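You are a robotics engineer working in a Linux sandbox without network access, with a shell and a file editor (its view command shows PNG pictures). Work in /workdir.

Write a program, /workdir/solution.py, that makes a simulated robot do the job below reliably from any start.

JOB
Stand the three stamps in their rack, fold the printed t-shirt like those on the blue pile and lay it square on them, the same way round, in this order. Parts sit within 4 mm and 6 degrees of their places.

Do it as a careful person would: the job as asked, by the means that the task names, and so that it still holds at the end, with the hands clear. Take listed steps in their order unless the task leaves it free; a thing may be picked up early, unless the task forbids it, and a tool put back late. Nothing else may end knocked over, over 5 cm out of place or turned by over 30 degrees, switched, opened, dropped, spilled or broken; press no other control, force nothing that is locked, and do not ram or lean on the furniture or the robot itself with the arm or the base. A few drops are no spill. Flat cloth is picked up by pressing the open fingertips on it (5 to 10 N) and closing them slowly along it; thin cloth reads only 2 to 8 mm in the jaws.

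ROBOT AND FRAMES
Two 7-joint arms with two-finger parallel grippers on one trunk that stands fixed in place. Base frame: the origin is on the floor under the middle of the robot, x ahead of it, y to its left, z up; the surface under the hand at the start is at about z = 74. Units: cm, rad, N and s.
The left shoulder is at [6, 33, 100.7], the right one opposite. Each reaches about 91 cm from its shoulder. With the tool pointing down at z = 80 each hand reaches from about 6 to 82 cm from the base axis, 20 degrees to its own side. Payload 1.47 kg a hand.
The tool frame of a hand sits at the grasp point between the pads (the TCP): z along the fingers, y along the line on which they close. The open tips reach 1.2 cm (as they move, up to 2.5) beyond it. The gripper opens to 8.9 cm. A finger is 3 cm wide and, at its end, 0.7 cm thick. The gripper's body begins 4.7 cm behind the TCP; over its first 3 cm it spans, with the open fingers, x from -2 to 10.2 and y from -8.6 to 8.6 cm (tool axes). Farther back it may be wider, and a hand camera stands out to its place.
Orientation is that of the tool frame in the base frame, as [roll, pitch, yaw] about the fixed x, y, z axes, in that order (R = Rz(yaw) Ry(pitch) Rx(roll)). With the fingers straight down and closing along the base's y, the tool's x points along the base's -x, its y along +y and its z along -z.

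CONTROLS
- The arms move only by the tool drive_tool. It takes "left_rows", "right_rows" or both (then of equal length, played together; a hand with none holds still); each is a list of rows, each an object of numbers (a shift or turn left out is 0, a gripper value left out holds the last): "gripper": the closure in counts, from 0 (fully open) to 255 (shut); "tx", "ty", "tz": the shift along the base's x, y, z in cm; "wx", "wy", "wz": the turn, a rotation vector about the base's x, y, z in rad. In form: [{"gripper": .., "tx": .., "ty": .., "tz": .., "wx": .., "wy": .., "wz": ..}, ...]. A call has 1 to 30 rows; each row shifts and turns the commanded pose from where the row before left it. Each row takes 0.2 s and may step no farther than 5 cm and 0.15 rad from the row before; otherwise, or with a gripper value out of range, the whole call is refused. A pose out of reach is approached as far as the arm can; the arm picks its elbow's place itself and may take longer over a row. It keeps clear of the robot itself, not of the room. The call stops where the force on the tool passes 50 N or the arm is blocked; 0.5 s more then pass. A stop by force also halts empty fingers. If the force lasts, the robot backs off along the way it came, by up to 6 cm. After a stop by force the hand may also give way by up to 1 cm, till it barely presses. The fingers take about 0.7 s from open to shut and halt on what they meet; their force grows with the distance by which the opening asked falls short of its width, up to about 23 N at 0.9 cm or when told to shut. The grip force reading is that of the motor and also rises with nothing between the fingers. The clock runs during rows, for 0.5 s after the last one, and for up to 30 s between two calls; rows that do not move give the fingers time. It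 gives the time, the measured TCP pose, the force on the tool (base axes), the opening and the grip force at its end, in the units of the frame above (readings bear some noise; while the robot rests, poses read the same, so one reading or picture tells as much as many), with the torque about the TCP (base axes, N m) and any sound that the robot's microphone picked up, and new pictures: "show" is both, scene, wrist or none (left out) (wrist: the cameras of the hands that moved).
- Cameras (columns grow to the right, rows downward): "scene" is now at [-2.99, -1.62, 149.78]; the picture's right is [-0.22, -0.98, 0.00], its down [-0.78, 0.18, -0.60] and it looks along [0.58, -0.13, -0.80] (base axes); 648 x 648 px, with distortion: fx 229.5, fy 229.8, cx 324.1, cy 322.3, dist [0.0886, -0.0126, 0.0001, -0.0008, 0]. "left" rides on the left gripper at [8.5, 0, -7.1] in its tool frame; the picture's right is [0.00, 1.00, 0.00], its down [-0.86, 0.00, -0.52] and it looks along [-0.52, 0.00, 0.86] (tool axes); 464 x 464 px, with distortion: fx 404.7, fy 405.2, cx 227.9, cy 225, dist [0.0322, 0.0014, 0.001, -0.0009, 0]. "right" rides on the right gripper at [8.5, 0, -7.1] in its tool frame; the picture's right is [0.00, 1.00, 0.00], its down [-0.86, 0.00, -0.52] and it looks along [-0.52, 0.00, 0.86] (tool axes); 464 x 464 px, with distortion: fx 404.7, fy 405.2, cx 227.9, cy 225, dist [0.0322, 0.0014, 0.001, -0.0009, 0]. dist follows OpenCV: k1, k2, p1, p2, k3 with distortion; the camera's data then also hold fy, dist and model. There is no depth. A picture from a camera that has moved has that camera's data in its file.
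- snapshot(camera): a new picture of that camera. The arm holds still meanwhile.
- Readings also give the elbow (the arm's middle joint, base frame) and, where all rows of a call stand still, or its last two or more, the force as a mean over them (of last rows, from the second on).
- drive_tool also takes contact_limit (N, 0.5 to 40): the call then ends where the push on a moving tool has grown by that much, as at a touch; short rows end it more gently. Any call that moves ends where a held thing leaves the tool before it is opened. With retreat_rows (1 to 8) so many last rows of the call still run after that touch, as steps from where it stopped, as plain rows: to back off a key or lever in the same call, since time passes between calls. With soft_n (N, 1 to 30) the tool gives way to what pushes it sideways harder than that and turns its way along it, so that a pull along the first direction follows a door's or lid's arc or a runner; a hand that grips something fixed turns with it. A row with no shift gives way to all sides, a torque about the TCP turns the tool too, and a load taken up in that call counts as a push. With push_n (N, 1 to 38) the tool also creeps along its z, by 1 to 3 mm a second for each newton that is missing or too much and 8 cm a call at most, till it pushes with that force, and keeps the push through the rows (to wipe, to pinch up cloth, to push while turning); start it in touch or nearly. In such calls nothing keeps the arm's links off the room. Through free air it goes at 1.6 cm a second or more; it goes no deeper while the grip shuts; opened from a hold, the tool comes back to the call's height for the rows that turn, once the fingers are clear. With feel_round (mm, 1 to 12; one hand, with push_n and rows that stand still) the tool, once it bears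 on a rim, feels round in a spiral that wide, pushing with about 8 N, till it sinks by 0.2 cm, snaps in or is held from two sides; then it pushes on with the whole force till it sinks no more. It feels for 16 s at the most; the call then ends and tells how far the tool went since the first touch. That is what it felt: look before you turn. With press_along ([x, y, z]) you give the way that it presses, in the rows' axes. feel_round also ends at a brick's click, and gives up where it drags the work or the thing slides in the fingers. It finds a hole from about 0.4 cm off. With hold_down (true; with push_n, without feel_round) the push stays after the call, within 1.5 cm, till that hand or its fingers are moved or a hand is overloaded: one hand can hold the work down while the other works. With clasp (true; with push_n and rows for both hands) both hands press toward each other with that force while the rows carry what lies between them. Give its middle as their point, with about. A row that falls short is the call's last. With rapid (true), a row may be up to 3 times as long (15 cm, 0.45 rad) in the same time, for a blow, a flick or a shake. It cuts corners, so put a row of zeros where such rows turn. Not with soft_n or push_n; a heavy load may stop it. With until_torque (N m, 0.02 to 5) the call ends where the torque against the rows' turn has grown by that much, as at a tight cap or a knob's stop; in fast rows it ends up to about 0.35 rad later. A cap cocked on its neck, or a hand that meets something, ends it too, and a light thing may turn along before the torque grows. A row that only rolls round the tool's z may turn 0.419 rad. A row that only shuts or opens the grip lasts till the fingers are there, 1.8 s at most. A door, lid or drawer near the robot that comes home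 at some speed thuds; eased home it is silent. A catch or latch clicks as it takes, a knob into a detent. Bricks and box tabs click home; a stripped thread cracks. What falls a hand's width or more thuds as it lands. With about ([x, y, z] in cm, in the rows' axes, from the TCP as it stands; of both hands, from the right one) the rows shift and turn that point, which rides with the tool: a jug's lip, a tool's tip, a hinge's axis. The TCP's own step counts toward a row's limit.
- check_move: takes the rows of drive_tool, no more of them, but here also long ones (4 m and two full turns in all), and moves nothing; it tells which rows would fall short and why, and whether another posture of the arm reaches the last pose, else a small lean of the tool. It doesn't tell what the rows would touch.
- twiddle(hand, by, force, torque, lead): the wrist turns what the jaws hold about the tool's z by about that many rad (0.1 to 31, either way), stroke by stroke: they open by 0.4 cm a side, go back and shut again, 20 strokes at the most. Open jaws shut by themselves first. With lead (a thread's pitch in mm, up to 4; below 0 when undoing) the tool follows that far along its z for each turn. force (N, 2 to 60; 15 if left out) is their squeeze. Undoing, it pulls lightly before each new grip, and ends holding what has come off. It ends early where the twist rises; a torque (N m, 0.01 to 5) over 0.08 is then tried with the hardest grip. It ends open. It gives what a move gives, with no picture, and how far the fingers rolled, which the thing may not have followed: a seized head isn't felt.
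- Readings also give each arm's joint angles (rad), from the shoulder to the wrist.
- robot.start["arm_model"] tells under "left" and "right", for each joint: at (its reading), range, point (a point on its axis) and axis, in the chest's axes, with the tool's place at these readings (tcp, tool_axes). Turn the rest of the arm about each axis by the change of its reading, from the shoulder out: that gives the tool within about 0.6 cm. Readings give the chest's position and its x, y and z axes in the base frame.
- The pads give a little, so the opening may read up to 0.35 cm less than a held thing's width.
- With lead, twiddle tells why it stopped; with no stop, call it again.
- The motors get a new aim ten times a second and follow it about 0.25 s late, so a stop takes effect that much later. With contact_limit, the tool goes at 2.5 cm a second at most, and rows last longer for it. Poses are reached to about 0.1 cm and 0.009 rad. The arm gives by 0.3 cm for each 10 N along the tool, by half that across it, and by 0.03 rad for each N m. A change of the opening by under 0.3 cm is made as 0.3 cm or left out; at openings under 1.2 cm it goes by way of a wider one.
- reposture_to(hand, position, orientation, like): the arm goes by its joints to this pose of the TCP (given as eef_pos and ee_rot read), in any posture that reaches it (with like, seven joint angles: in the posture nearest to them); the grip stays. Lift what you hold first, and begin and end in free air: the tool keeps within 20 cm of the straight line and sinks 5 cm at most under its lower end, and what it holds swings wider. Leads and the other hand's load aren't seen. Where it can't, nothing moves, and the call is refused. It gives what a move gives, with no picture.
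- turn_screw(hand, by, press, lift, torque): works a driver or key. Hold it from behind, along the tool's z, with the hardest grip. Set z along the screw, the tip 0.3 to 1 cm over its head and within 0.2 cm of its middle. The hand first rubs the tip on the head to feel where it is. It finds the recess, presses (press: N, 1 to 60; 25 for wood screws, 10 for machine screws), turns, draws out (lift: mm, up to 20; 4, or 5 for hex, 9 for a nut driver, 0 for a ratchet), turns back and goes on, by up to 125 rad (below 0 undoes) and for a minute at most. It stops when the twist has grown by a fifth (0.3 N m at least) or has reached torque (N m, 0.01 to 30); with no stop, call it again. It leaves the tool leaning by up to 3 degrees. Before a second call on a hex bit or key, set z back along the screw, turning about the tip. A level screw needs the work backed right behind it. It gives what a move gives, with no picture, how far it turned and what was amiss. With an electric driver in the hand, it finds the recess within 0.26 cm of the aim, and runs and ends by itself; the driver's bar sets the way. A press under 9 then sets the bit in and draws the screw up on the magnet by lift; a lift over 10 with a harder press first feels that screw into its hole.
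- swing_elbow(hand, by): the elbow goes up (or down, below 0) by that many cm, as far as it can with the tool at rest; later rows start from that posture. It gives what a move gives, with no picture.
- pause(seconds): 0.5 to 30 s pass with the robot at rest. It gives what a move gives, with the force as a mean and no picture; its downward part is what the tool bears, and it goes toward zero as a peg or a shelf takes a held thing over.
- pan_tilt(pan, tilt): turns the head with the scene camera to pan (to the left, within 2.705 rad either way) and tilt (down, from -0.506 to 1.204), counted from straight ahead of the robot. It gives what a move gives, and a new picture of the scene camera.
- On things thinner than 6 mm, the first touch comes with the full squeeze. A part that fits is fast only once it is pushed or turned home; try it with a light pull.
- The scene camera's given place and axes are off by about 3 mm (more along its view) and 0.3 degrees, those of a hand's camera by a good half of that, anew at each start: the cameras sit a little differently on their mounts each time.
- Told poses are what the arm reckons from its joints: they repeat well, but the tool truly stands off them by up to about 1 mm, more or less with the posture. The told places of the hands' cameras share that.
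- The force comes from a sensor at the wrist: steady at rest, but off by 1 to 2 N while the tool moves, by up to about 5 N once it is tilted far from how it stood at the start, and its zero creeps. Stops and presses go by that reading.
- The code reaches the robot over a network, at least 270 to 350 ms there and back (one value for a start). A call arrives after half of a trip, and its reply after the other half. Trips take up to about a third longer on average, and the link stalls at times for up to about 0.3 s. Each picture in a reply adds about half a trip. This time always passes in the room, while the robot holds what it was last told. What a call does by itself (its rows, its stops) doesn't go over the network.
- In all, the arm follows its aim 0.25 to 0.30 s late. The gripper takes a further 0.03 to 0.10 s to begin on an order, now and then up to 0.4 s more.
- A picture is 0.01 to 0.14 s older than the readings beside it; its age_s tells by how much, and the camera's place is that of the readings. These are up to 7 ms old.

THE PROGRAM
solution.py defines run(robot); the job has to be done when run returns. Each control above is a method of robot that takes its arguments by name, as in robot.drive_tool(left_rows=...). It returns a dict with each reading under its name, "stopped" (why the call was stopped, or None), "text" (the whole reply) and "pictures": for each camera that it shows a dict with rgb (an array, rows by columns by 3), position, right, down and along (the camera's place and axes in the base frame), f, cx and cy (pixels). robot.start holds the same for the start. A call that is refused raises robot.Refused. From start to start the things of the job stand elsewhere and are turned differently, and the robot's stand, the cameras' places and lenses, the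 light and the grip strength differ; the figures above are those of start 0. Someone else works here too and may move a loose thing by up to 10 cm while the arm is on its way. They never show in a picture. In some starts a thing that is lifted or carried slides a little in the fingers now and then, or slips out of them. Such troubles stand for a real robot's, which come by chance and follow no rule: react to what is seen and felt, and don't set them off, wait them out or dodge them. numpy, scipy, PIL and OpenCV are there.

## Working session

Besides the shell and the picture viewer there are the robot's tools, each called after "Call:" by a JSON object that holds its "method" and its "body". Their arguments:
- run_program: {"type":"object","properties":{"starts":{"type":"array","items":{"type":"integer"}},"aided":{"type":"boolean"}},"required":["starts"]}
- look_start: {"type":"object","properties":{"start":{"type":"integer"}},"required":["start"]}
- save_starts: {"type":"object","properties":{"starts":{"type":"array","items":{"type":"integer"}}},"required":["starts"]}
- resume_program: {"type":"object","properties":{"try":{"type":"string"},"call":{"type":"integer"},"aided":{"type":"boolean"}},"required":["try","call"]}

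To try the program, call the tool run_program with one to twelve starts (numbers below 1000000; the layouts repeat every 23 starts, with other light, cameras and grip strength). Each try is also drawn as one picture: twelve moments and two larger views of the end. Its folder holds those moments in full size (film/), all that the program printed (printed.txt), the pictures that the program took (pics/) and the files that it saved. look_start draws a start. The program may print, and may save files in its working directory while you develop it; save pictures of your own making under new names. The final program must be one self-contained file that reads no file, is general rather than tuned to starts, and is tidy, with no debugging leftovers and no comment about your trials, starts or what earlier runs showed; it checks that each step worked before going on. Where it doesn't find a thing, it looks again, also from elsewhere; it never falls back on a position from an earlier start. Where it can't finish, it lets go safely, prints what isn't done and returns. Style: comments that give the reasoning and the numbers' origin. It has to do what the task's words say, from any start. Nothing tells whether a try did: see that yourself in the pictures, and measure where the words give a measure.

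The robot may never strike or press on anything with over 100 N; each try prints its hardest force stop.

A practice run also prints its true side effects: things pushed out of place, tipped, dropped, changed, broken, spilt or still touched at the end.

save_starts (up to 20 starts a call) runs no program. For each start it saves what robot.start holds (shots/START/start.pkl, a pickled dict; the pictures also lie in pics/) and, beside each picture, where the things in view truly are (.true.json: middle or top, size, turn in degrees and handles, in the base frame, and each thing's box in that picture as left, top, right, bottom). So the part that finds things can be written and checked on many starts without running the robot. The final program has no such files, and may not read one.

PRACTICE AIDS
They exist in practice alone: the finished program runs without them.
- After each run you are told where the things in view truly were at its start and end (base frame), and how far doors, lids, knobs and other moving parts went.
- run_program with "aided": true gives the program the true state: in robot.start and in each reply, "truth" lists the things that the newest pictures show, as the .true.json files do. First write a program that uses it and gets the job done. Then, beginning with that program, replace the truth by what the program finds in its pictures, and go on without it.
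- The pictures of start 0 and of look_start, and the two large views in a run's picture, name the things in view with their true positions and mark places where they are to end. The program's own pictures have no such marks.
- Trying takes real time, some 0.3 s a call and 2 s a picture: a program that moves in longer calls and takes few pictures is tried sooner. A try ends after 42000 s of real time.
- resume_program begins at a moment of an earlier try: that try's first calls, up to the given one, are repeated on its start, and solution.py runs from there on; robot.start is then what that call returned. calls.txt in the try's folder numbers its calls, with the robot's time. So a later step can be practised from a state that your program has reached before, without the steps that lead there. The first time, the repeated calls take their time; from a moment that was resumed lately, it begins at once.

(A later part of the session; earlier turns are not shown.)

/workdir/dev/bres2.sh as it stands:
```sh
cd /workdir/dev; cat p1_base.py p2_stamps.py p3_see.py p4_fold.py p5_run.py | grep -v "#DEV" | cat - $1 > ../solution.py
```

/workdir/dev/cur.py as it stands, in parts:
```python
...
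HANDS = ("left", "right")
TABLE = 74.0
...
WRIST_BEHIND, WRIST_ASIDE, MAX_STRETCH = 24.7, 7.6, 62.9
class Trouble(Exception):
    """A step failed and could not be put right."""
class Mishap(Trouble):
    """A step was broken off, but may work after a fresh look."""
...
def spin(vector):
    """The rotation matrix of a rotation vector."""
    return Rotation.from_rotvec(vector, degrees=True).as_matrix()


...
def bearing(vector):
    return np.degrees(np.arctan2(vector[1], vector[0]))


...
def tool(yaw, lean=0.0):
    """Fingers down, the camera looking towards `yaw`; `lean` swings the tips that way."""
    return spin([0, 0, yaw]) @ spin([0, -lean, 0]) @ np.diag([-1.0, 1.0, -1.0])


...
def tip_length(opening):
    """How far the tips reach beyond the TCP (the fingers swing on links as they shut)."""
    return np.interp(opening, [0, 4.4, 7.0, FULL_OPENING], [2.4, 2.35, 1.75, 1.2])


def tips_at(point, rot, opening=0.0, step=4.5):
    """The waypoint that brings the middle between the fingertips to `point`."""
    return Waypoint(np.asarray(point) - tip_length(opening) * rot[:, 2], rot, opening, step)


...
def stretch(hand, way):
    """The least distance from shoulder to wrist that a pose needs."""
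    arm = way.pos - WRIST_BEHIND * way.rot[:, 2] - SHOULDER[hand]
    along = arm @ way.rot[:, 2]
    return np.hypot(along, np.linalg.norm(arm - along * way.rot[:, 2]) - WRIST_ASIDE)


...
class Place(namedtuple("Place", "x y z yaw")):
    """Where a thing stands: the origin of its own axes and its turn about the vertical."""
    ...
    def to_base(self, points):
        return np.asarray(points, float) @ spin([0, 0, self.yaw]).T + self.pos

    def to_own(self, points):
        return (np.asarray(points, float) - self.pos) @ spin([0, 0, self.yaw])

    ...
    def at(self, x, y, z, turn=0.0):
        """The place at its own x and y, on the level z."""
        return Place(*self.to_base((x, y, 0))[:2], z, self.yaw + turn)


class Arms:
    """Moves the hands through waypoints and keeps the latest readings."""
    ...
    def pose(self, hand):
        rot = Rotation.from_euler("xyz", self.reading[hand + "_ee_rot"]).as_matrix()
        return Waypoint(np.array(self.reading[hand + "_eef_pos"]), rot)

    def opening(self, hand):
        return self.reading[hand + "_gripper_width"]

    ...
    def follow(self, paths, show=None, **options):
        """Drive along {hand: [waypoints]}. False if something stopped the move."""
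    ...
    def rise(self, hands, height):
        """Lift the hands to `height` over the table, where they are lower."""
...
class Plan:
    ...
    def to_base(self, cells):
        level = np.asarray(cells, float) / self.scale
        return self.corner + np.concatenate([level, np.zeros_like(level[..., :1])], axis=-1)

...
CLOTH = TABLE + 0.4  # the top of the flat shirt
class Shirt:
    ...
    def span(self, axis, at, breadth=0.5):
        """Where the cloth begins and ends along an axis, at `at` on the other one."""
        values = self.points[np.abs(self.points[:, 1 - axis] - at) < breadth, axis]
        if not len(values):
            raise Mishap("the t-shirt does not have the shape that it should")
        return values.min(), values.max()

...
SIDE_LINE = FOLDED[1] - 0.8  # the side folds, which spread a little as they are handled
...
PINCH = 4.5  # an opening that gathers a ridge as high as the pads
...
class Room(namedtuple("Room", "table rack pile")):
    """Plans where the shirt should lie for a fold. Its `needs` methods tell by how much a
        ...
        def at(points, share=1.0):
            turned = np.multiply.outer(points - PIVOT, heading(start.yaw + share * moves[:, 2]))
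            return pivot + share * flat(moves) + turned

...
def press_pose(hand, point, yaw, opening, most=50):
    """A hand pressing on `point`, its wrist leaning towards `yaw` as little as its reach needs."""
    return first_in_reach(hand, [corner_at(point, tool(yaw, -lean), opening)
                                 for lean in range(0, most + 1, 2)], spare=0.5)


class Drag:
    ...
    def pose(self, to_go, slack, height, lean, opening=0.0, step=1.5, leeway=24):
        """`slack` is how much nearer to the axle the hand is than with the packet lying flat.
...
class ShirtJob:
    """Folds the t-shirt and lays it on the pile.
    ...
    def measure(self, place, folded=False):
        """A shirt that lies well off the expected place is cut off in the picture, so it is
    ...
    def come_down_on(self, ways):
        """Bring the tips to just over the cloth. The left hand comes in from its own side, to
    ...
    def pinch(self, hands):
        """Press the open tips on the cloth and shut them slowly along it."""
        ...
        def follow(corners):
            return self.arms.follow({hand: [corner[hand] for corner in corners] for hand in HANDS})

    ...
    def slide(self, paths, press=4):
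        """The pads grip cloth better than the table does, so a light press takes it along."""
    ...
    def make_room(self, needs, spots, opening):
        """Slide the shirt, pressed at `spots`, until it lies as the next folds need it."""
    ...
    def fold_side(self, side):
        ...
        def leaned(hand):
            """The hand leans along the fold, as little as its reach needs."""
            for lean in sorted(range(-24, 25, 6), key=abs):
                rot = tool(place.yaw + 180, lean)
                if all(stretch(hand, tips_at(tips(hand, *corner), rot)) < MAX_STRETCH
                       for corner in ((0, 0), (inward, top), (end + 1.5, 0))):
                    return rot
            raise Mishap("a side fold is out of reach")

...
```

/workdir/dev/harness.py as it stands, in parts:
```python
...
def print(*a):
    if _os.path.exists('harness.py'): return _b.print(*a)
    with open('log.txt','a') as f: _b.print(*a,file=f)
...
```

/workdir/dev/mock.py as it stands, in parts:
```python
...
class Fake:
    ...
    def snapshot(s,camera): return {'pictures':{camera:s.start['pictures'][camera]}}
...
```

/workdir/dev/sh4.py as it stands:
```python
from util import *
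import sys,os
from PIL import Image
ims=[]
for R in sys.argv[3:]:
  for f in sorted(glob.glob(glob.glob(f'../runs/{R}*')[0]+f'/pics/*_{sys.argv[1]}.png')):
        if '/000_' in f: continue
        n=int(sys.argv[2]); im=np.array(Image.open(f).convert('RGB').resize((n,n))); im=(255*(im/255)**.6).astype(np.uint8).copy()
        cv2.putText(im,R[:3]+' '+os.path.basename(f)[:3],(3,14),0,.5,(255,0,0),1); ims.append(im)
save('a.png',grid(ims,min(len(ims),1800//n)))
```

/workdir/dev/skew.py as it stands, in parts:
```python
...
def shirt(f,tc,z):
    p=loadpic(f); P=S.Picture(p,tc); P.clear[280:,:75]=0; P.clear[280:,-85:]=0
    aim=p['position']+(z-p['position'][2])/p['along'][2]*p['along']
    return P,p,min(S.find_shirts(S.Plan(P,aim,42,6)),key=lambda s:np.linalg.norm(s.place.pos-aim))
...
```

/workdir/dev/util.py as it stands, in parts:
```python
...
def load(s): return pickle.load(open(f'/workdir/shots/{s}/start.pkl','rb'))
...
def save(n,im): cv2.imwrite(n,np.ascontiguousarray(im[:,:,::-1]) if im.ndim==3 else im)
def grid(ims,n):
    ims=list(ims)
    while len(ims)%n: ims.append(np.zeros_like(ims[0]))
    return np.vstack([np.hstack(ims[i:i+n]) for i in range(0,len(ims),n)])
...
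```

View /workdir/dev/a.png

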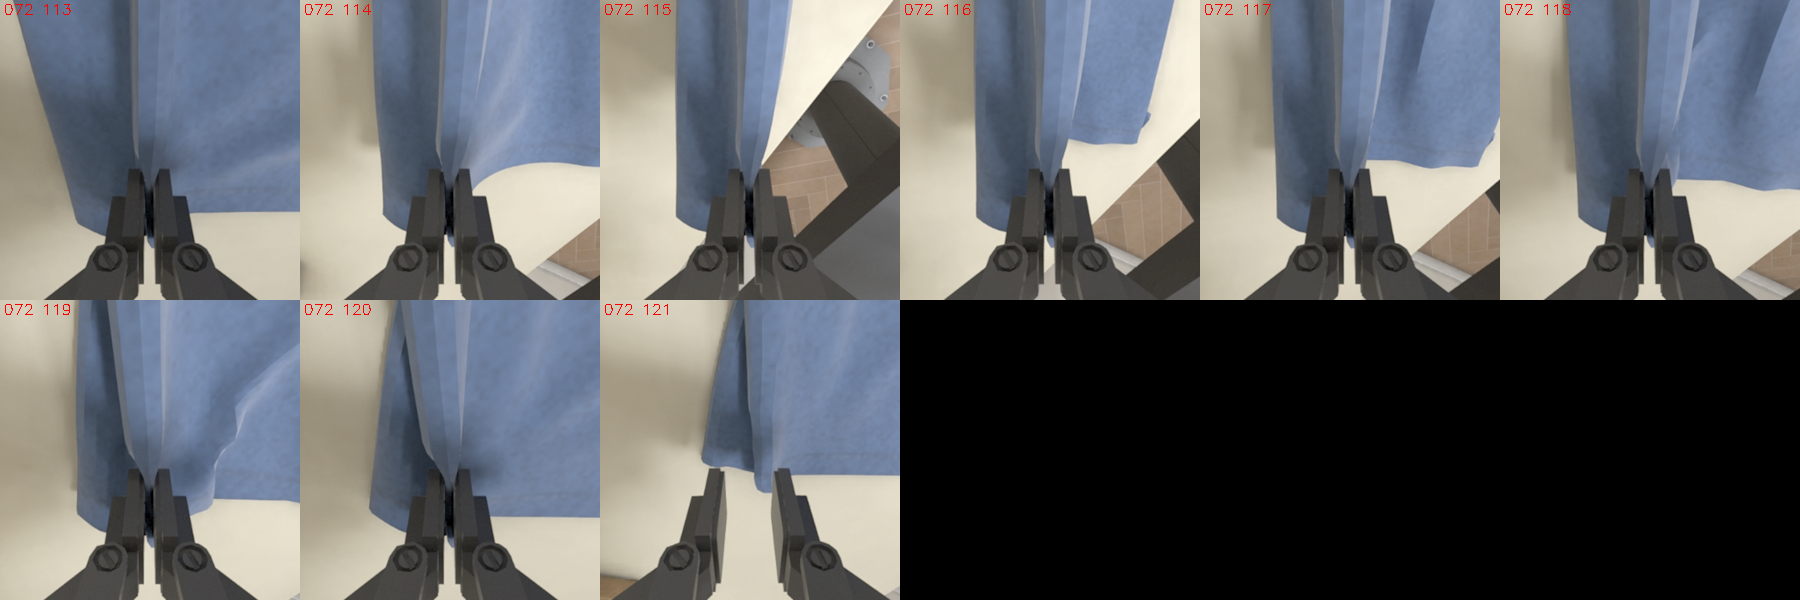

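```bash
cd /workdir/dev; cat > r183.py <<'E'


TILT = 40
def run(robot):
    arms = Arms(robot)
    P = {h: arms.pose(h) for h in HANDS}
    T = {h: P[h].pos + tip_length(0) * P[h].rot[:, 2] for h in HANDS}
    yaw = bearing(T["right"] - T["left"]); side = 1
    org = Place(*T["left"][:2], CLOTH, yaw)
    inward, top, end = -15, 16, 0.5
    def ways(out, up, tilt=0, step=2.4, opening=0.0):
        R = {"left": spin(spin([0, 0, yaw]) @ [-side * tilt * TILT, 0, 0]), "right": np.eye(3)}
        return {h: tips_at(Place(*T[h][:2], CLOTH, yaw).to_base((0, side * out, up)), R[h] @ P[h].rot, opening, step) for h in HANDS}
    def go(*cs):
        arms.follow({h: [ways(*c)[h] for c in cs] for h in HANDS}, show="both")
        for t in arms.reading["truth"]:
            if t["name"].startswith("printed"):
                print(cs[-1], np.round(org.to_own(t["own_corners"][0]) - (0, *cs[-1][:2]), 1).tolist(), arms.opening("left"), round(stretch("left", ways(*cs[-1])["left"]), 1)); break
    go((-0.5, 2, 0, 1), (-3, 7)); go((-8, top - 3, .5), (inward + 1, top, 1), (inward, top, 1))
    go((inward + 2, top - 1, 1), (end - 10, 10, 1)); go((end - 6.5, 4.3, 1)); go((end - 3, 2.3, 1, 1.5)); go((end, 1.2, 1, 1.2)); go((end, 1.2, 0, 1.2))
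    go((end, 1.2, 0, 1, 2.2), (end + 1.5, 2, 0, 1, 2.2), (end + 1.5, 5, 0, 2.4, 2.2))
E
sh bres2.sh r183.py
```

```text
(no output)
```

Call:
{"method": "resume_program", "body": {"try": "071_start183", "call": 84, "aided": true}}

```text
start 183: the program ran to its end; ended at 244 s after 8 calls; force stops 0; side effects: none; picture: runs/073_start183/film.png
truly, at the start (base frame, cm): stamp rack middle [62.8, 26.8, 75.0], turned -74.0 degrees; carved stamp middle [60.0, 6.9, 76.3], turned 127.0 degrees; carved stamp middle [51.1, 5.1, 76.3], turned -57.0 degrees; carved stamp middle [41.7, 3.8, 76.3], turned 88.0 degrees; printed t-shirt middle [60.1, -20.0, 74.2], its own corners (two of the hem, then the upper outer ends) [[37.0, -3.3, 74.2], [37.0, -36.6, 74.2], [71.6, -45.2, 74.3], [71.6, 5.2, 74.3]], the middle of its top edge [80.4, -20.0, 74.2], 100% lying open
truly, at the end (base frame, cm): stamp rack middle [62.2, 27.0, 75.0], turned -74.0 degrees; carved stamp middle [68.3, 28.6, 77.3], turned 105.0 degrees; carved stamp middle [56.3, 25.3, 77.3], turned -74.0 degrees; carved stamp middle [62.3, 27.0, 77.3], turned 106.0 degrees; printed t-shirt middle [56.5, -19.0, 74.8], its own corners (two of the hem, then the upper outer ends) [[51.6, 3.8, 74.2], [38.5, -4.4, 74.1], [64.1, -27.1, 74.1], [59.5, -31.4, 74.5]], the middle of its top edge [67.0, -35.8, 74.2], 55% lying open; folded blue t-shirt middle [61.1, -58.6, 77.1], turned -89.0 degrees; folded blue t-shirt middle [62.2, -59.3, 75.0], turned -91.0 degrees; lid middle [100.5, 7.0, 84.4], turned -90.0 degrees; alum jar middle [100.5, 7.0, 79.4], turned -90.0 degrees
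(-3, 7) [-2.9, 4.1, -1.8] 0.43 47.1
(-15, 16, 1) [-2.9, 2.0, -3.8] 0.4 50.4
(-9.5, 10, 1) [-2.9, 2.2, -3.7] 0.4 52.0
(-6.0, 4.3, 1) [-2.7, 1.5, -3.7] 0.4 53.6
(-2.5, 2.3, 1, 1.5) [-2.4, 0.3, -2.5] 0.4 55.7
(0.5, 1.2, 1, 1.2) [-2.3, -0.0, -1.4] 0.4 57.6
(0.5, 1.2, 0, 1.2) [-2.1, 0.6, -1.4] 0.4 47.9
(2.0, 5, 0, 2.4, 2.2) [-1.9, -1.1, -5.2] 2.2 48.8
```

```bash
cd /workdir/dev; python sh4.py left 300 073
```

```text
(no output)
```

View /workdir/dev/a.png

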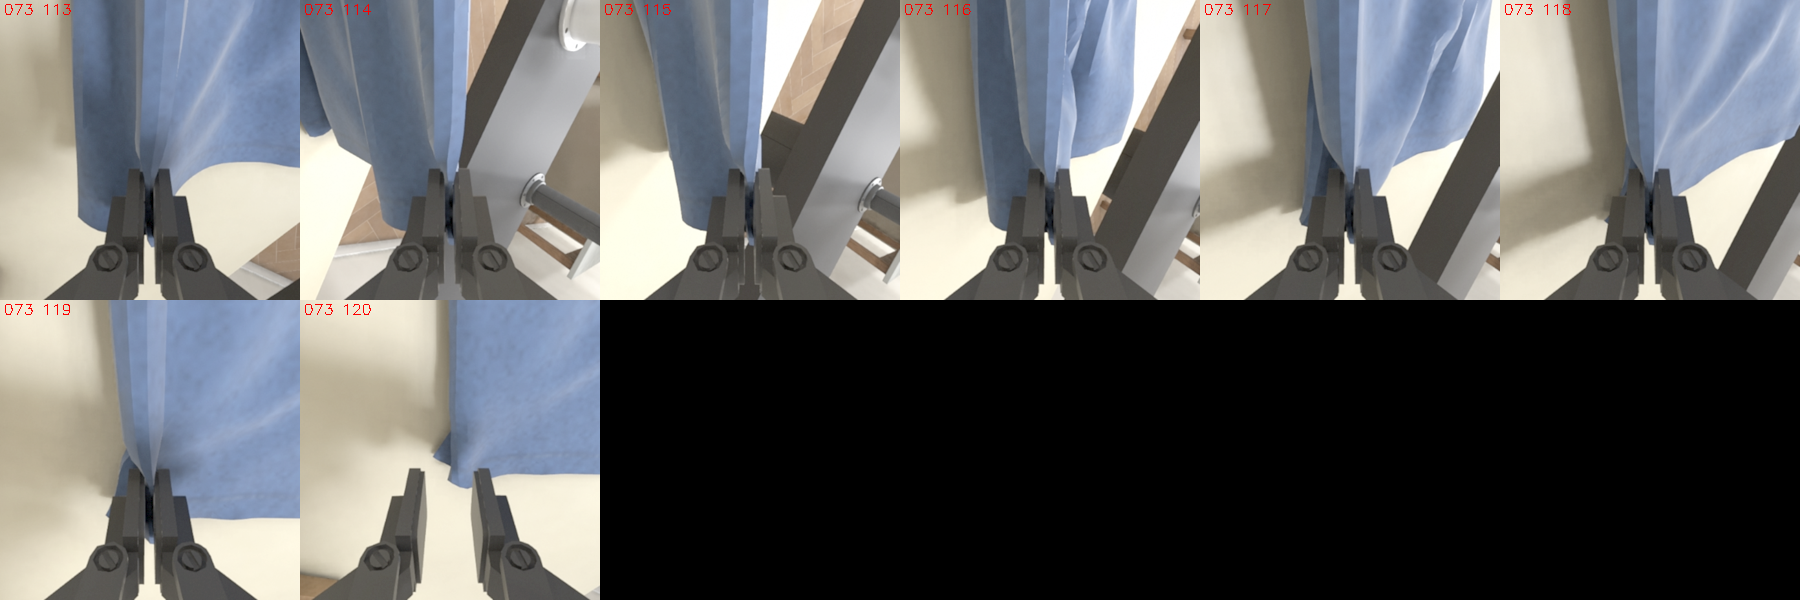

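```bash
cd /workdir/dev; grep -l "   T " ../runs/*/log.txt | cut -d/ -f3 | cut -c1-3 | uniq -c | tr '\n' ' '; grep -n "def fold_side" -A48 p4_fold.py | grep -n "DEV"; grep -n "def make_fold" -A22 p4_fold.py; grep -n "def measure(" -A16 p4_fold.py | grep DEV; grep -n "def pinch" -A14 p4_fold.py | grep DEV; grep -n "in_sight = False" -B3 -A28 p4_fold.py | grep DEV
```

```text
     12 009      12 012      12 014      12 015      12 016      12 017      12 018      12 019      12 020      12 021      12 022 308:    def make_fold(self, grip, path, release):
309-        """Each corner of the paths gives both hands' waypoints."""
310-        def follow(corners):
311-            return self.arms.follow({hand: [corner[hand] for corner in corners] for hand in HANDS})
312-
313-        self.come_down_on(grip)
314-        self.check_unmoved()
315-        if not self.pinch(HANDS):
316-            raise Mishap("a pinch caught no cloth")
317-        if not (follow(path) and self.holds_cloth(HANDS)):
318-            # Laid back where it was, the cloth falls open rather than in a heap.
319-            follow(path[:1])
320-            raise Mishap("the cloth slipped from the fingers")
321-        follow(release)
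322-        self.arms.rise(HANDS, 16)
323-
324-    def slide(self, paths, press=4):
325-        """The pads grip cloth better than the table does, so a light press takes it along."""
326-        self.come_down_on({hand: path[0] for hand, path in paths.items()})
327-        self.check_unmoved()
328-        # The first rows stand still while the press builds up.
329-        self.arms.follow({hand: [raised(way, self.arms.pose(hand).pos[2] - path[0].pos[2], 1.9)
330-                                 for way in [path[0]] * 4 + path] for hand, path in paths.items()},
265-            note('shirt', shirt.place, shirt.area, shirt.box, error, [shirt.span(1, x) for x in ((-25, -15, -6, 4, 12) if shirt.box[0][0] < -26 else (-2, 4, 10))])  #DEV
266-            show_truth(self.arms)  #DEV
```

```bash
cd /workdir/dev; cat > e20.py <<'E'


V = {}
def hem_corner(arms, side):
    for t in arms.reading.get("truth") or []:
        if t["name"].startswith("printed"):
            return np.array(t["own_corners"][0 if side > 0 else 1])
    return np.full(3, np.nan)
def fold_side(self, side):
    first = side < 0
    arms = self.arms
    if first:
        self.make_room(Room.side_fold_needs, ((-19, 12), (3, -12)), opening=6)
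    place = self.shirt.place
    line = side * SIDE_LINE
    hem, shoulder = self.shirt.span(0, line)
    ends = {"left": hem + V["inset"], "right": shoulder - 2.8}
    inward, top, end = (-15, 19, 3) if first else (-15, 16, 0.5)
    def tips(hand, out, up):
        return place.at(ends[hand], line + side * out, CLOTH + up).pos
    def leaned(hand):
        for lean in sorted(range(-24, 25, 6), key=abs):
            rot = tool(place.yaw + 180, lean)
            if all(stretch(hand, tips_at(tips(hand, *corner), rot)) < MAX_STRETCH
                   for corner in ((0, 0), (inward, top), (end + 1.5, 0))):
                return rot
        raise Mishap("a side fold is out of reach")
    rots = {hand: leaned(hand) for hand in HANDS}
    def ways(out, up, step=2.4, opening=0.0):
        return {hand: tips_at(tips(hand, out, up), rots[hand], opening, step) for hand in HANDS}
    lift = [ways(-0.5, 2, 1), ways(-3, 7), ways(-8, top - 3), ways(inward + 1, top), ways(inward, top)]
    lay = [ways(inward + 2, top - 1), ways(end - 10, 10), ways(end - 6.5, 4.3), ways(end - 3, 2.3, 1.5), ways(end, 1.2, 1.2)]
    release = [ways(end, 1.2, 1, 2.2), ways(end + 1.5, 2, 1, 2.2), ways(end + 1.5, 5, 2.4, 2.2)]
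    grip = ways(0, 0, opening=PINCH); grip["left"] = ways(0, 0, opening=V["pinch"])["left"]
    def rel(out, up):
        return np.round((hem_corner(arms, side) - tips("left", out, up)) @ spin([0, 0, place.yaw]) * (1, side, 1), 1).tolist()
    def follow(corners):
        arms.follow({hand: [corner[hand] for corner in corners] for hand in HANDS}, show="wrist")
    self.come_down_on(grip); a = rel(0, 0)
    self.pinch(HANDS); w = [arms.opening(h) for h in HANDS]
    follow(lift); b = rel(inward, top); w2 = arms.opening("left")
    follow(lay + release); c = rel(end, 0)
    arms.rise(HANDS, 16)
    self.shirt = self.measure(place.at(0, side * (end + 1), TABLE + 1.0))
    print(side, "flat", a[:2], w, "top", b[1:], w2, "end", c[1], "edge", [round(float(self.shirt.span(1, x)[side > 0]), 1) for x in (-26, -15, 0, 10)])
    if not first:
        raise Trouble(str(V))
ShirtJob.fold_side = fold_side
_run = run
def run(robot):
    V.update(inset=2.8, pinch=4.5)
    _run(robot)
E
sh bres2.sh e20.py; cd ..; python -c "import solution"
```

```text
(no output)
```

Call:
{"method": "run_program", "body": {"starts": [144,187,184,185,160,192], "aided": true}}

```text
start 144: the program ran to its end; ended at 279 s after 102 calls; force stops 0; side effects: none; picture: runs/074_start144/film.png
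truly, at the start (base frame, cm): stamp rack middle [71.0, 27.4, 75.0], turned -111.0 degrees; carved stamp middle [70.2, 15.3, 76.3], turned 98.0 degrees; carved stamp middle [57.0, 2.0, 76.3], turned -91.0 degrees; carved stamp middle [51.9, 19.0, 76.3], turned -20.0 degrees; printed t-shirt middle [65.1, -20.0, 74.2], its own corners (two of the hem, then the upper outer ends) [[42.0, -3.3, 74.2], [42.0, -36.6, 74.2], [76.6, -45.2, 74.3], [76.6, 5.2, 74.3]], the middle of its top edge [85.4, -20.0, 74.2], 100% lying open
truly, at the end (base frame, cm): stamp rack middle [70.5, 27.2, 75.0], turned -110.0 degrees; carved stamp middle [76.4, 25.2, 77.3], turned 70.0 degrees; carved stamp middle [70.6, 27.2, 77.3], turned -110.0 degrees; carved stamp middle [64.8, 29.4, 77.3], turned 69.0 degrees; printed t-shirt middle [58.5, -18.4, 74.8], its own corners (two of the hem, then the upper outer ends) [[53.8, 4.8, 74.2], [47.5, 1.6, 74.1], [64.7, -27.4, 74.1], [57.6, -30.1, 74.5]], the middle of its top edge [65.5, -36.9, 74.2], 54% lying open
The three stamps stand in their rack.
-1 flat [-2.5, 8.4] [0.4, 0.48] top [0.7, -6.3] 0.4 end -4.9 edge [-8.6, -7.9, -8.2, -8.5]
1 flat [-2.9, 7.1] [0.68, 0.52] top [1.2, -5.2] 0.68 end -3.7 edge [9.6, 9.4, 9.2, 9.4]
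Not done: laying the folded t-shirt neatly on the pile, because {'inset': 2.8, 'pinch': 4.5}.

start 187: the program ran to its end; ended at 278 s after 102 calls; force stops 0; side effects: none; picture: runs/074_start187/film.png
truly, at the start (base frame, cm): stamp rack middle [66.5, 21.9, 75.0], turned -172.0 degrees; carved stamp middle [53.7, 10.3, 76.3], turned 59.0 degrees; carved stamp middle [51.5, 27.2, 76.3], turned 165.0 degrees; carved stamp middle [43.0, 14.1, 76.3], turned -87.0 degrees; printed t-shirt middle [65.1, -15.0, 74.2], its own corners (two of the hem, then the upper outer ends) [[42.0, 1.7, 74.2], [42.0, -31.6, 74.2], [76.6, -40.2, 74.3], [76.6, 10.2, 74.3]], the middle of its top edge [85.4, -15.0, 74.2], 100% lying open
truly, at the end (base frame, cm): stamp rack middle [66.1, 22.2, 75.0], turned -173.0 degrees; carved stamp middle [66.1, 22.2, 77.3], turned 8.0 degrees; carved stamp middle [65.4, 28.3, 77.3], turned -173.0 degrees; carved stamp middle [67.0, 16.1, 77.3], turned 9.0 degrees; printed t-shirt middle [55.1, -19.6, 74.8], its own corners (two of the hem, then the upper outer ends) [[57.4, 3.8, 74.2], [50.1, 2.7, 74.2], [59.5, -29.9, 74.5], [50.3, -30.6, 74.5]], the middle of its top edge [56.0, -39.3, 74.2], 51% lying open
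The three stamps stand in their rack.
-1 flat [-2.8, 8.4] [0.4, 0.4] top [1.1, -6.3] 0.4 end -2.7 edge [-8.5, -8.3, -8.3, -8.6]
1 flat [-3.2, 7.3] [0.4, 0.47] top [0.7, -6.3] 0.4 end -5.0 edge [8.7, 8.7, 8.5, 8.8]
Not done: laying the folded t-shirt neatly on the pile, because {'inset': 2.8, 'pinch': 4.5}.

start 184: the program ran to its end; ended at 254 s after 92 calls; force stops 0; side effects: none; picture: runs/074_start184/film.png
truly, at the start (base frame, cm): stamp rack middle [57.5, 13.5, 75.0], turned 180.0 degrees; carved stamp middle [41.9, 6.9, 76.3], turned 143.0 degrees; carved stamp middle [48.8, 26.9, 76.3], turned -168.0 degrees; carved stamp middle [47.8, 16.4, 76.3], turned 112.0 degrees; printed t-shirt middle [60.1, -20.0, 74.2], its own corners (two of the hem, then the upper outer ends) [[37.0, -3.3, 74.2], [37.0, -36.6, 74.2], [71.6, -45.2, 74.3], [71.6, 5.2, 74.3]], the middle of its top edge [80.4, -20.0, 74.2], 100% lying open
truly, at the end (base frame, cm): stamp rack middle [57.0, 13.9, 75.0], turned -180.0 degrees; carved stamp middle [57.0, 13.9, 77.3], turned 179.0 degrees; carved stamp middle [57.0, 20.0, 77.3], turned 180.0 degrees; carved stamp middle [57.1, 7.6, 77.3], turned -179.0 degrees; printed t-shirt middle [57.1, -25.6, 74.7], its own corners (two of the hem, then the upper outer ends) [[45.9, -5.2, 74.2], [40.3, -9.9, 74.1], [65.7, -33.0, 74.1], [60.5, -37.0, 74.5]], the middle of its top edge [69.1, -41.4, 74.2], 55% lying open; folded blue t-shirt middle [54.7, -59.0, 77.1], turned -92.0 degrees
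The three stamps stand in their rack.
-1 flat [-3.0, 8.1] [0.43, 0.47] top [1.7, -6.1] 0.4 end -4.0 edge [-9.0, -8.6, -8.5, -8.8]
1 flat [-3.3, 7.6] [0.4, 0.4] top [0.7, -6.1] 0.4 end -4.7 edge [8.8, 9.0, 8.7, 8.8]
Not done: laying the folded t-shirt neatly on the pile, because {'inset': 2.8, 'pinch': 4.5}.

start 185: the program ran to its end; ended at 245 s after 92 calls; force stops 0; side effects: none; picture: runs/074_start185/film.png
truly, at the start (base frame, cm): stamp rack middle [43.0, 39.3, 75.0], turned 146.0 degrees; carved stamp middle [45.3, 7.9, 76.3], turned -146.0 degrees; carved stamp middle [48.5, 17.3, 76.3], turned -104.0 degrees; carved stamp middle [62.3, 16.2, 76.3], turned -65.0 degrees; printed t-shirt middle [55.1, -15.0, 74.2], its own corners (two of the hem, then the upper outer ends) [[32.0, 1.7, 74.2], [32.0, -31.6, 74.2], [66.6, -40.2, 74.3], [66.6, 10.2, 74.3]], the middle of its top edge [75.4, -15.0, 74.2], 100% lying open
truly, at the end (base frame, cm): stamp rack middle [42.7, 39.1, 75.0], turned 146.0 degrees; carved stamp middle [39.3, 33.9, 77.3], turned -34.0 degrees; carved stamp middle [46.3, 44.1, 77.3], turned -34.0 degrees; carved stamp middle [42.8, 39.0, 77.3], turned -35.0 degrees; printed t-shirt middle [54.0, -13.5, 74.8], its own corners (two of the hem, then the upper outer ends) [[41.3, 6.4, 74.2], [36.5, 1.5, 74.1], [64.3, -18.8, 74.1], [60.0, -22.9, 74.4]], the middle of its top edge [67.1, -28.3, 74.2], 53% lying open; folded blue t-shirt middle [52.0, -52.9, 77.1], turned -94.0 degrees; folded blue t-shirt middle [53.0, -54.1, 75.0], turned -96.0 degrees
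The three stamps stand in their rack.
-1 flat [-2.4, 8.3] [0.38, 0.45] top [1.3, -6.0] 0.38 end -4.6 edge [-8.6, -8.3, -8.3, -8.6]
1 flat [-2.9, 7.1] [0.38, 0.49] top [0.8, -4.7] 0.38 end -3.7 edge [9.2, 9.4, 9.0, 9.4]
Not done: laying the folded t-shirt neatly on the pile, because {'inset': 2.8, 'pinch': 4.5}.

start 160: the program ran to its end; ended at 250 s after 92 calls; force stops 0; side effects: none; picture: runs/074_start160/film.png
truly, at the start (base frame, cm): stamp rack middle [62.8, 26.8, 75.0], turned -74.0 degrees; carved stamp middle [60.0, 6.9, 76.3], turned 127.0 degrees; carved stamp middle [51.1, 5.1, 76.3], turned -57.0 degrees; carved stamp middle [41.7, 3.8, 76.3], turned 88.0 degrees; printed t-shirt middle [60.1, -20.0, 74.2], its own corners (two of the hem, then the upper outer ends) [[37.0, -3.3, 74.2], [37.0, -36.6, 74.2], [71.6, -45.2, 74.3], [71.6, 5.2, 74.3]], the middle of its top edge [80.4, -20.0, 74.2], 100% lying open
truly, at the end (base frame, cm): stamp rack middle [62.2, 26.9, 75.0], turned -74.0 degrees; carved stamp middle [68.3, 28.6, 77.3], turned 106.0 degrees; carved stamp middle [56.3, 25.1, 77.3], turned -73.0 degrees; carved stamp middle [62.3, 26.9, 77.3], turned 106.0 degrees; printed t-shirt middle [57.1, -17.2, 74.8], its own corners (two of the hem, then the upper outer ends) [[48.4, 4.8, 74.2], [41.5, -0.4, 74.1], [64.6, -25.2, 74.1], [57.8, -28.5, 74.5]], the middle of its top edge [67.3, -34.2, 74.2], 54% lying open
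The three stamps stand in their rack.
-1 flat [-2.9, 8.1] [0.48, 0.48] top [1.7, -6.1] 0.45 end -3.4 edge [-8.4, -8.3, -8.4, -8.5]
1 flat [-3.3, 7.1] [0.87, 0.53] top [0.7, -5.4] 0.87 end -3.7 edge [9.6, 9.2, 9.1, 9.5]
Not done: laying the folded t-shirt neatly on the pile, because {'inset': 2.8, 'pinch': 4.5}.

start 192: the program ran to its end; ended at 250 s after 94 calls; force stops 0; side effects: none; picture: runs/074_start192/film.png
truly, at the start (base frame, cm): stamp rack middle [45.6, 27.4, 75.0], turned -86.0 degrees; carved stamp middle [43.1, 6.3, 76.3], turned 58.0 degrees; carved stamp middle [40.4, 15.7, 76.3], turned -69.0 degrees; carved stamp middle [60.0, 15.8, 76.3], turned 151.0 degrees; printed t-shirt middle [55.1, -20.0, 74.2], its own corners (two of the hem, then the upper outer ends) [[32.0, -3.3, 74.2], [32.0, -36.6, 74.2], [66.6, -45.2, 74.3], [66.6, 5.2, 74.3]], the middle of its top edge [75.4, -20.0, 74.2], 100% lying open
truly, at the end (base frame, cm): stamp rack middle [45.0, 27.8, 75.0], turned -87.0 degrees; carved stamp middle [38.8, 27.4, 77.3], turned 94.0 degrees; carved stamp middle [45.1, 27.8, 77.3], turned -86.0 degrees; carved stamp middle [51.2, 28.1, 77.3], turned 93.0 degrees; printed t-shirt middle [52.9, -8.7, 74.8], its own corners (two of the hem, then the upper outer ends) [[40.2, 10.4, 74.2], [35.3, 6.5, 74.1], [61.4, -15.9, 74.1], [59.8, -19.2, 74.4]], the middle of its top edge [65.6, -23.7, 74.2], 52% lying open; folded blue t-shirt middle [46.9, -54.8, 77.1], turned -91.0 degrees; folded blue t-shirt middle [47.9, -55.7, 75.0], turned -93.0 degrees
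The three stamps stand in their rack.
-1 flat [-2.7, 8.1] [0.38, 0.35] top [1.4, -6.0] 0.38 end -4.0 edge [-8.3, -8.5, -8.1, -8.5]
1 flat [-2.6, 8.4] [0.53, 0.45] top [1.1, -5.9] 0.49 end -4.4 edge [9.2, 9.2, 9.1, 10.0]
Not done: laying the folded t-shirt neatly on the pile, because {'inset': 2.8, 'pinch': 4.5}.
```

```bash
cd /workdir/dev; python - <<'E'
from util import *
R=pickle.load(open('hem.pkl','rb'))
def prof(r,xs):
    P=r['pts']; o=[]
    for x in xs:
        v=P[np.abs(P[:,0]-x)<.5,1]; o.append((v.min(),v.max()) if len(v) else (np.nan,np.nan))
    return np.array(o)
by={}
for r in R:
    d=by.setdefault(r['D'],{})
    if r['stage']!=2 or 2 not in d: d[r['stage']]=r
by={k:v for k,v in by.items() if all(s in v for s in range(5))}
xs=[-25,-18,-10,-3,10]
for st in (0,1,2):
    A=np.array([prof(v[st],xs) for v in by.values()]); print(st); print(A.mean(0).T.round(2)); print(A.std(0).T.round(2))
rows=sorted([(prof(v[1],xs)[:,1],prof(v[2],xs)[:,1],v[4]['pts'][:,1].max(),prof(v[4],[-2,8])[:,1],k,v) for k,v in by.items()],key=lambda r:r[0][0])
for r in rows[:14]+rows[-8:]: print(r[4],r[0].round(1),r[1].round(1),r[3].round(1))
ims=[]
for r in rows[:6]+rows[-4:]:
    ims.append(r[5][1]['im'])
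save('a.png',grid(ims,10))
E
```

```text
0
[[-16.32 -16.29 -16.27 -20.26 -19.64]
 [ 16.23  16.17  16.2   20.64  18.86]]
[[0.14 0.13 0.1  0.74 0.37]
 [0.12 0.13 0.11 0.47 1.17]]
1
[[-8.58 -8.53 -8.44 -8.43 -8.6 ]
 [15.99 15.96 16.01 20.2  19.17]]
[[0.3  0.29 0.28 0.28 0.3 ]
 [0.36 0.27 0.17 0.2  0.42]]
2
[[-8.95 -8.87 -8.75 -8.68 -8.7 ]
 [ 9.03  8.98  8.93  8.74  8.83]]
[[0.47 0.43 0.43 0.43 0.4 ]
 [0.48 0.28 0.27 0.27 0.32]]
067_start166 [15.  15.3 15.6 20.6 17.1] [9.  9.  8.8 8.7 8.9] [9.1 9.5]
066_start1089 [15.2 15.4 15.7 20.3 18.8] [8.7 8.7 8.5 8.3 8.2] [8.7 9.2]
071_start156 [15.2 15.4 15.6 20.1 18.6] [8.7 9.  9.1 9.  8.8] [9.  9.4]
058_start151 [15.5 15.5 15.7 20.  18.8] [8.8 8.9 8.7 8.4 8.5] [8.8 9.1]
066_start1027 [15.5 15.7 15.9 20.5 18.9] [9.  8.9 8.8 8.4 8.6] [8.8 9.4]
066_start1037 [15.5 15.6 15.8 20.4 18.8] [9.1 8.5 8.5 8.4 8.6] [ 9.6 10. ]
071_start187 [15.6 15.7 15.9 20.4 18.8] [9.2 9.  9.  8.8 8.8] [9.1 9.5]
071_start185 [15.6 15.6 15.9 20.6 18.8] [9.3 9.1 8.9 8.7 8.7] [ 9.9 10.2]
066_start1038 [15.6 15.7 15.9 20.3 18.8] [8.6 8.8 8.9 8.8 8.9] [9.1 9.6]
067_start160 [15.6 15.6 15.9 20.3 19.3] [8.9 9.  9.1 8.8 8.8] [9.2 9.4]
066_start1021 [15.6 15.8 15.9 20.3 18.7] [9.  8.3 8.7 8.7 8.6] [8.9 9.9]
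066_start1032 [15.6 15.7 15.9 20.4 19. ] [9.3 9.1 9.1 8.9 9.2] [9.2 9.6]
067_start168 [15.6 15.7 15.8 20.  19. ] [9.  9.4 9.2 9.1 9. ] [10.1 10.1]
057_start148 [15.7 15.7 15.8 20.2 18.6] [8.7 8.7 8.9 8.9 8.4] [9.  9.7]
067_start159 [16.5 16.4 16.3 20.1 19.7] [9.1 9.3 9.2 8.8 8.8] [9.1 9.4]
058_start147 [16.5 16.3 16.3 20.1 19.7] [9.  9.2 9.1 9.  9.2] [9.3 9.5]
070_start182 [16.5 16.4 16.3 20.2 19.7] [9.3 9.2 8.9 8.6 8.6] [8.8 9.2]
058_start155 [16.5 16.4 16.3 20.1 19.5] [9.2 9.3 9.1 8.8 8.8] [9.  9.3]
070_start179 [16.5 16.4 16.3 20.1 19.9] [9.2 9.2 9.1 8.9 9.2] [9.2 9.4]
070_start175 [16.5 16.2 16.2 19.9 19.6] [8.7 8.7 8.9 8.7 8.6] [8.7 9.1]
070_start174 [16.6 16.4 16.4 20.2 19.8] [8.8 8.8 8.8 8.6 8.8] [8.7 9.3]
071_start192 [16.8 16.5 16.4 19.8 19.8] [8.6 8.8 9.  9.  9.4] [ 9.4 10. ]
```

View /workdir/dev/a.png

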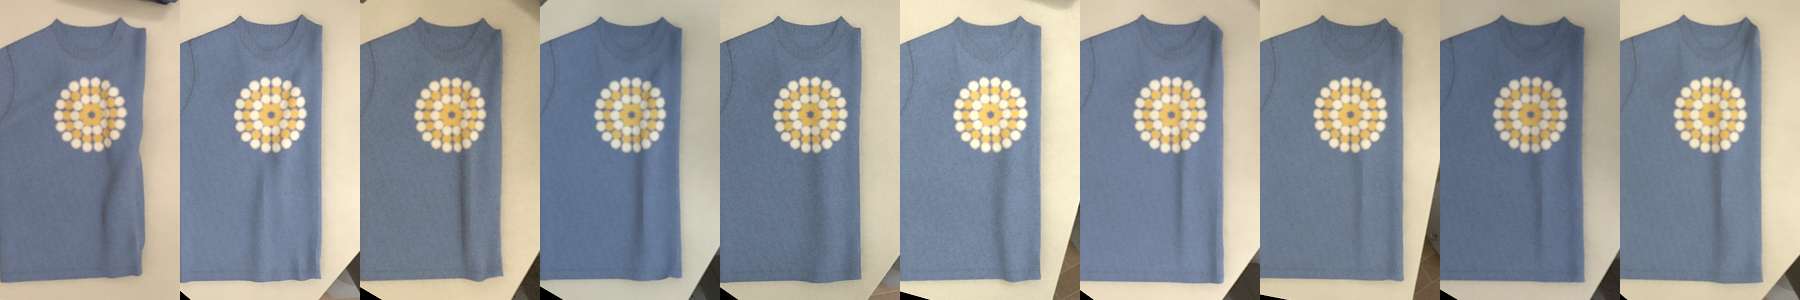

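```bash
cd /workdir/dev; python - <<'E'
import pickle,numpy as np
R=pickle.load(open('hem.pkl','rb'))
for r in R:
    if r['n']==183:
        P=r['pts']; print(r['stage'],np.round(r['place'],2),[ (P[np.abs(P[:,0]-x)<.5,1].min().round(1),P[np.abs(P[:,0]-x)<.5,1].max().round(1)) for x in (-25,-15) if r['stage']<3])
# how a corner would be told from a fold that merely runs askew
out=[]
for r in R:
    if r['stage'] in (1,2):
        P=r['pts']
        for side in ((-1,) if r['stage']==1 else (-1,1)):
            hem=P[:,0].min()
            e=lambda x,b:(side*P[np.abs(P[:,0]-x)<b,1]).max()
            out.append((round(float(e(hem+3,3)-e(hem+12,.5)),1),r['n'],r['stage'],side))
print(sorted(out)[::-1][:16])
E
cat > r183b.py <<'E'


def run(robot):
    arms = Arms(robot); job = ShirtJob(arms, None, None); job.check_unmoved = lambda: None
    def say(w):
        job.shirt = job.measure(job.shirt.place if job.shirt else PLACE)
        t = [t for t in robot.snapshot(camera="right")["truth"] if "printed" in t["name"]][0]
        print(w, [np.round(job.shirt.span(1, x), 1).tolist() for x in (-26, -23, -20, -15)], np.round(job.shirt.place.to_own(t["own_corners"][:2]), 1).tolist())
    P = {h: arms.pose(h) for h in HANDS}
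    T = {h: P[h].pos + tip_length(0) * P[h].rot[:, 2] for h in HANDS}
    yaw = bearing(T["right"] - T["left"]); side = 1
    inward, top, end = -15, 16, 0.5
    def ways(out, up, step=2.4, opening=0.0):
        return {h: tips_at(Place(*T[h][:2], CLOTH, yaw).to_base((0, side * out, up)), P[h].rot, opening, step) for h in HANDS}
    cs = [(-0.5, 2, 1), (-3, 7), (-8, top - 3), (inward + 1, top), (inward, top), (inward + 2, top - 1), (end - 10, 10), (end - 6.5, 4.3), (end - 3, 2.3, 1.5), (end, 1.2, 1.2), (end, 1.2, 1, 2.2), (end + 1.5, 2, 1, 2.2), (end + 1.5, 5, 2.4, 2.2)]
    arms.follow({h: [ways(*c)[h] for c in cs] for h in HANDS}); arms.rise(HANDS, 16)
    global PLACE
    PLACE = Place(58, -22, TABLE + 1, -59)
    say("before")
    for _ in range(2):
        rim = job.shirt.rim[job.shirt.rim[:, 0] < -20]
        x, y, _ = rim[np.argmax(side * rim[:, 1])]
        edge = job.shirt.span(1, -16)[1]
        if y - edge < 1: break
        job.slide({"left": [press_pose("left", job.shirt.place.at(x + 1, v, CLOTH).pos, job.shirt.place.yaw + 180, 0) for v in (y - 1, edge - 1.5)]}, press=3)
        say("after")
E
sh bres2.sh r183b.py
```

```text
0 [ 65.11 -19.68  75.     0.  ] [(np.float32(-7.7), np.float32(16.1)), (np.float32(-16.2), np.float32(16.1))]
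0 [ 61.36 -21.48  75.   -59.25] [(np.float32(-16.3), np.float32(16.2)), (np.float32(-16.3), np.float32(16.2))]
1 [ 57.45 -23.68  75.   -58.25] [(np.float32(-8.6), np.float32(16.0)), (np.float32(-8.6), np.float32(16.0))]
2 [ 58.68 -22.74  75.   -58.75] [(np.float32(-9.9), np.float32(12.0)), (np.float32(-9.0), np.float32(9.3))]
2 [ 70.14 -15.23  75.   -19.25] [(np.float32(-9.7), np.float32(11.8)), (np.float32(-9.0), np.float32(9.1))]
3 [ 66.27 -13.97  75.   -18.75] []
4 [ 42.62  -6.43  76.   -18.25] []
[(2.9, 183, 2, 1), (2.8, 183, 2, 1), (1.1, 148, 2, -1), (0.9, 1021, 2, 1), (0.9, 183, 2, -1), (0.8, 1021, 2, 1), (0.8, 1021, 2, -1), (0.8, 178, 2, -1), (0.8, 178, 2, -1), (0.8, 168, 2, 1), (0.8, 159, 2, -1), (0.8, 155, 2, -1), (0.7, 183, 2, -1), (0.7, 159, 2, -1), (0.7, 155, 2, -1), (0.7, 135, 2, 1)]
```

Call:
{"method": "resume_program", "body": {"try": "071_start183", "call": 84, "aided": true}}

```text
start 183: the program ran to its end; ended at 262 s after 17 calls; force stops 0; side effects: none; picture: runs/075_start183/film.png
truly, at the start (base frame, cm): stamp rack middle [62.8, 26.8, 75.0], turned -74.0 degrees; carved stamp middle [60.0, 6.9, 76.3], turned 127.0 degrees; carved stamp middle [51.1, 5.1, 76.3], turned -57.0 degrees; carved stamp middle [41.7, 3.8, 76.3], turned 88.0 degrees; printed t-shirt middle [60.1, -20.0, 74.2], its own corners (two of the hem, then the upper outer ends) [[37.0, -3.3, 74.2], [37.0, -36.6, 74.2], [71.6, -45.2, 74.3], [71.6, 5.2, 74.3]], the middle of its top edge [80.4, -20.0, 74.2], 100% lying open
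truly, at the end (base frame, cm): stamp rack middle [62.2, 27.0, 75.0], turned -74.0 degrees; carved stamp middle [68.3, 28.6, 77.3], turned 105.0 degrees; carved stamp middle [56.3, 25.3, 77.3], turned -74.0 degrees; carved stamp middle [62.3, 27.0, 77.3], turned 106.0 degrees; printed t-shirt middle [56.2, -19.1, 74.8], its own corners (two of the hem, then the upper outer ends) [[53.5, 4.2, 74.2], [38.5, -4.4, 74.1], [64.5, -26.3, 74.1], [58.9, -31.3, 74.5]], the middle of its top edge [66.5, -36.0, 74.2], 54% lying open
before [[-9.9, 11.8], [-9.1, 11.2], [-9.2, 10.2], [-9.2, 9.2]] [[-25.5, 12.0, -0.8], [-26.3, -7.7, -0.9]]
after [[-9.7, 9.6], [-8.9, 9.1], [-9.0, 8.8], [-9.1, 9.0]] [[-25.8, 9.8, -0.8], [-26.4, -7.5, -0.9]]
```

```bash
cd /workdir/dev; python sh4.py right 464 075
```

```text
(no output)
```

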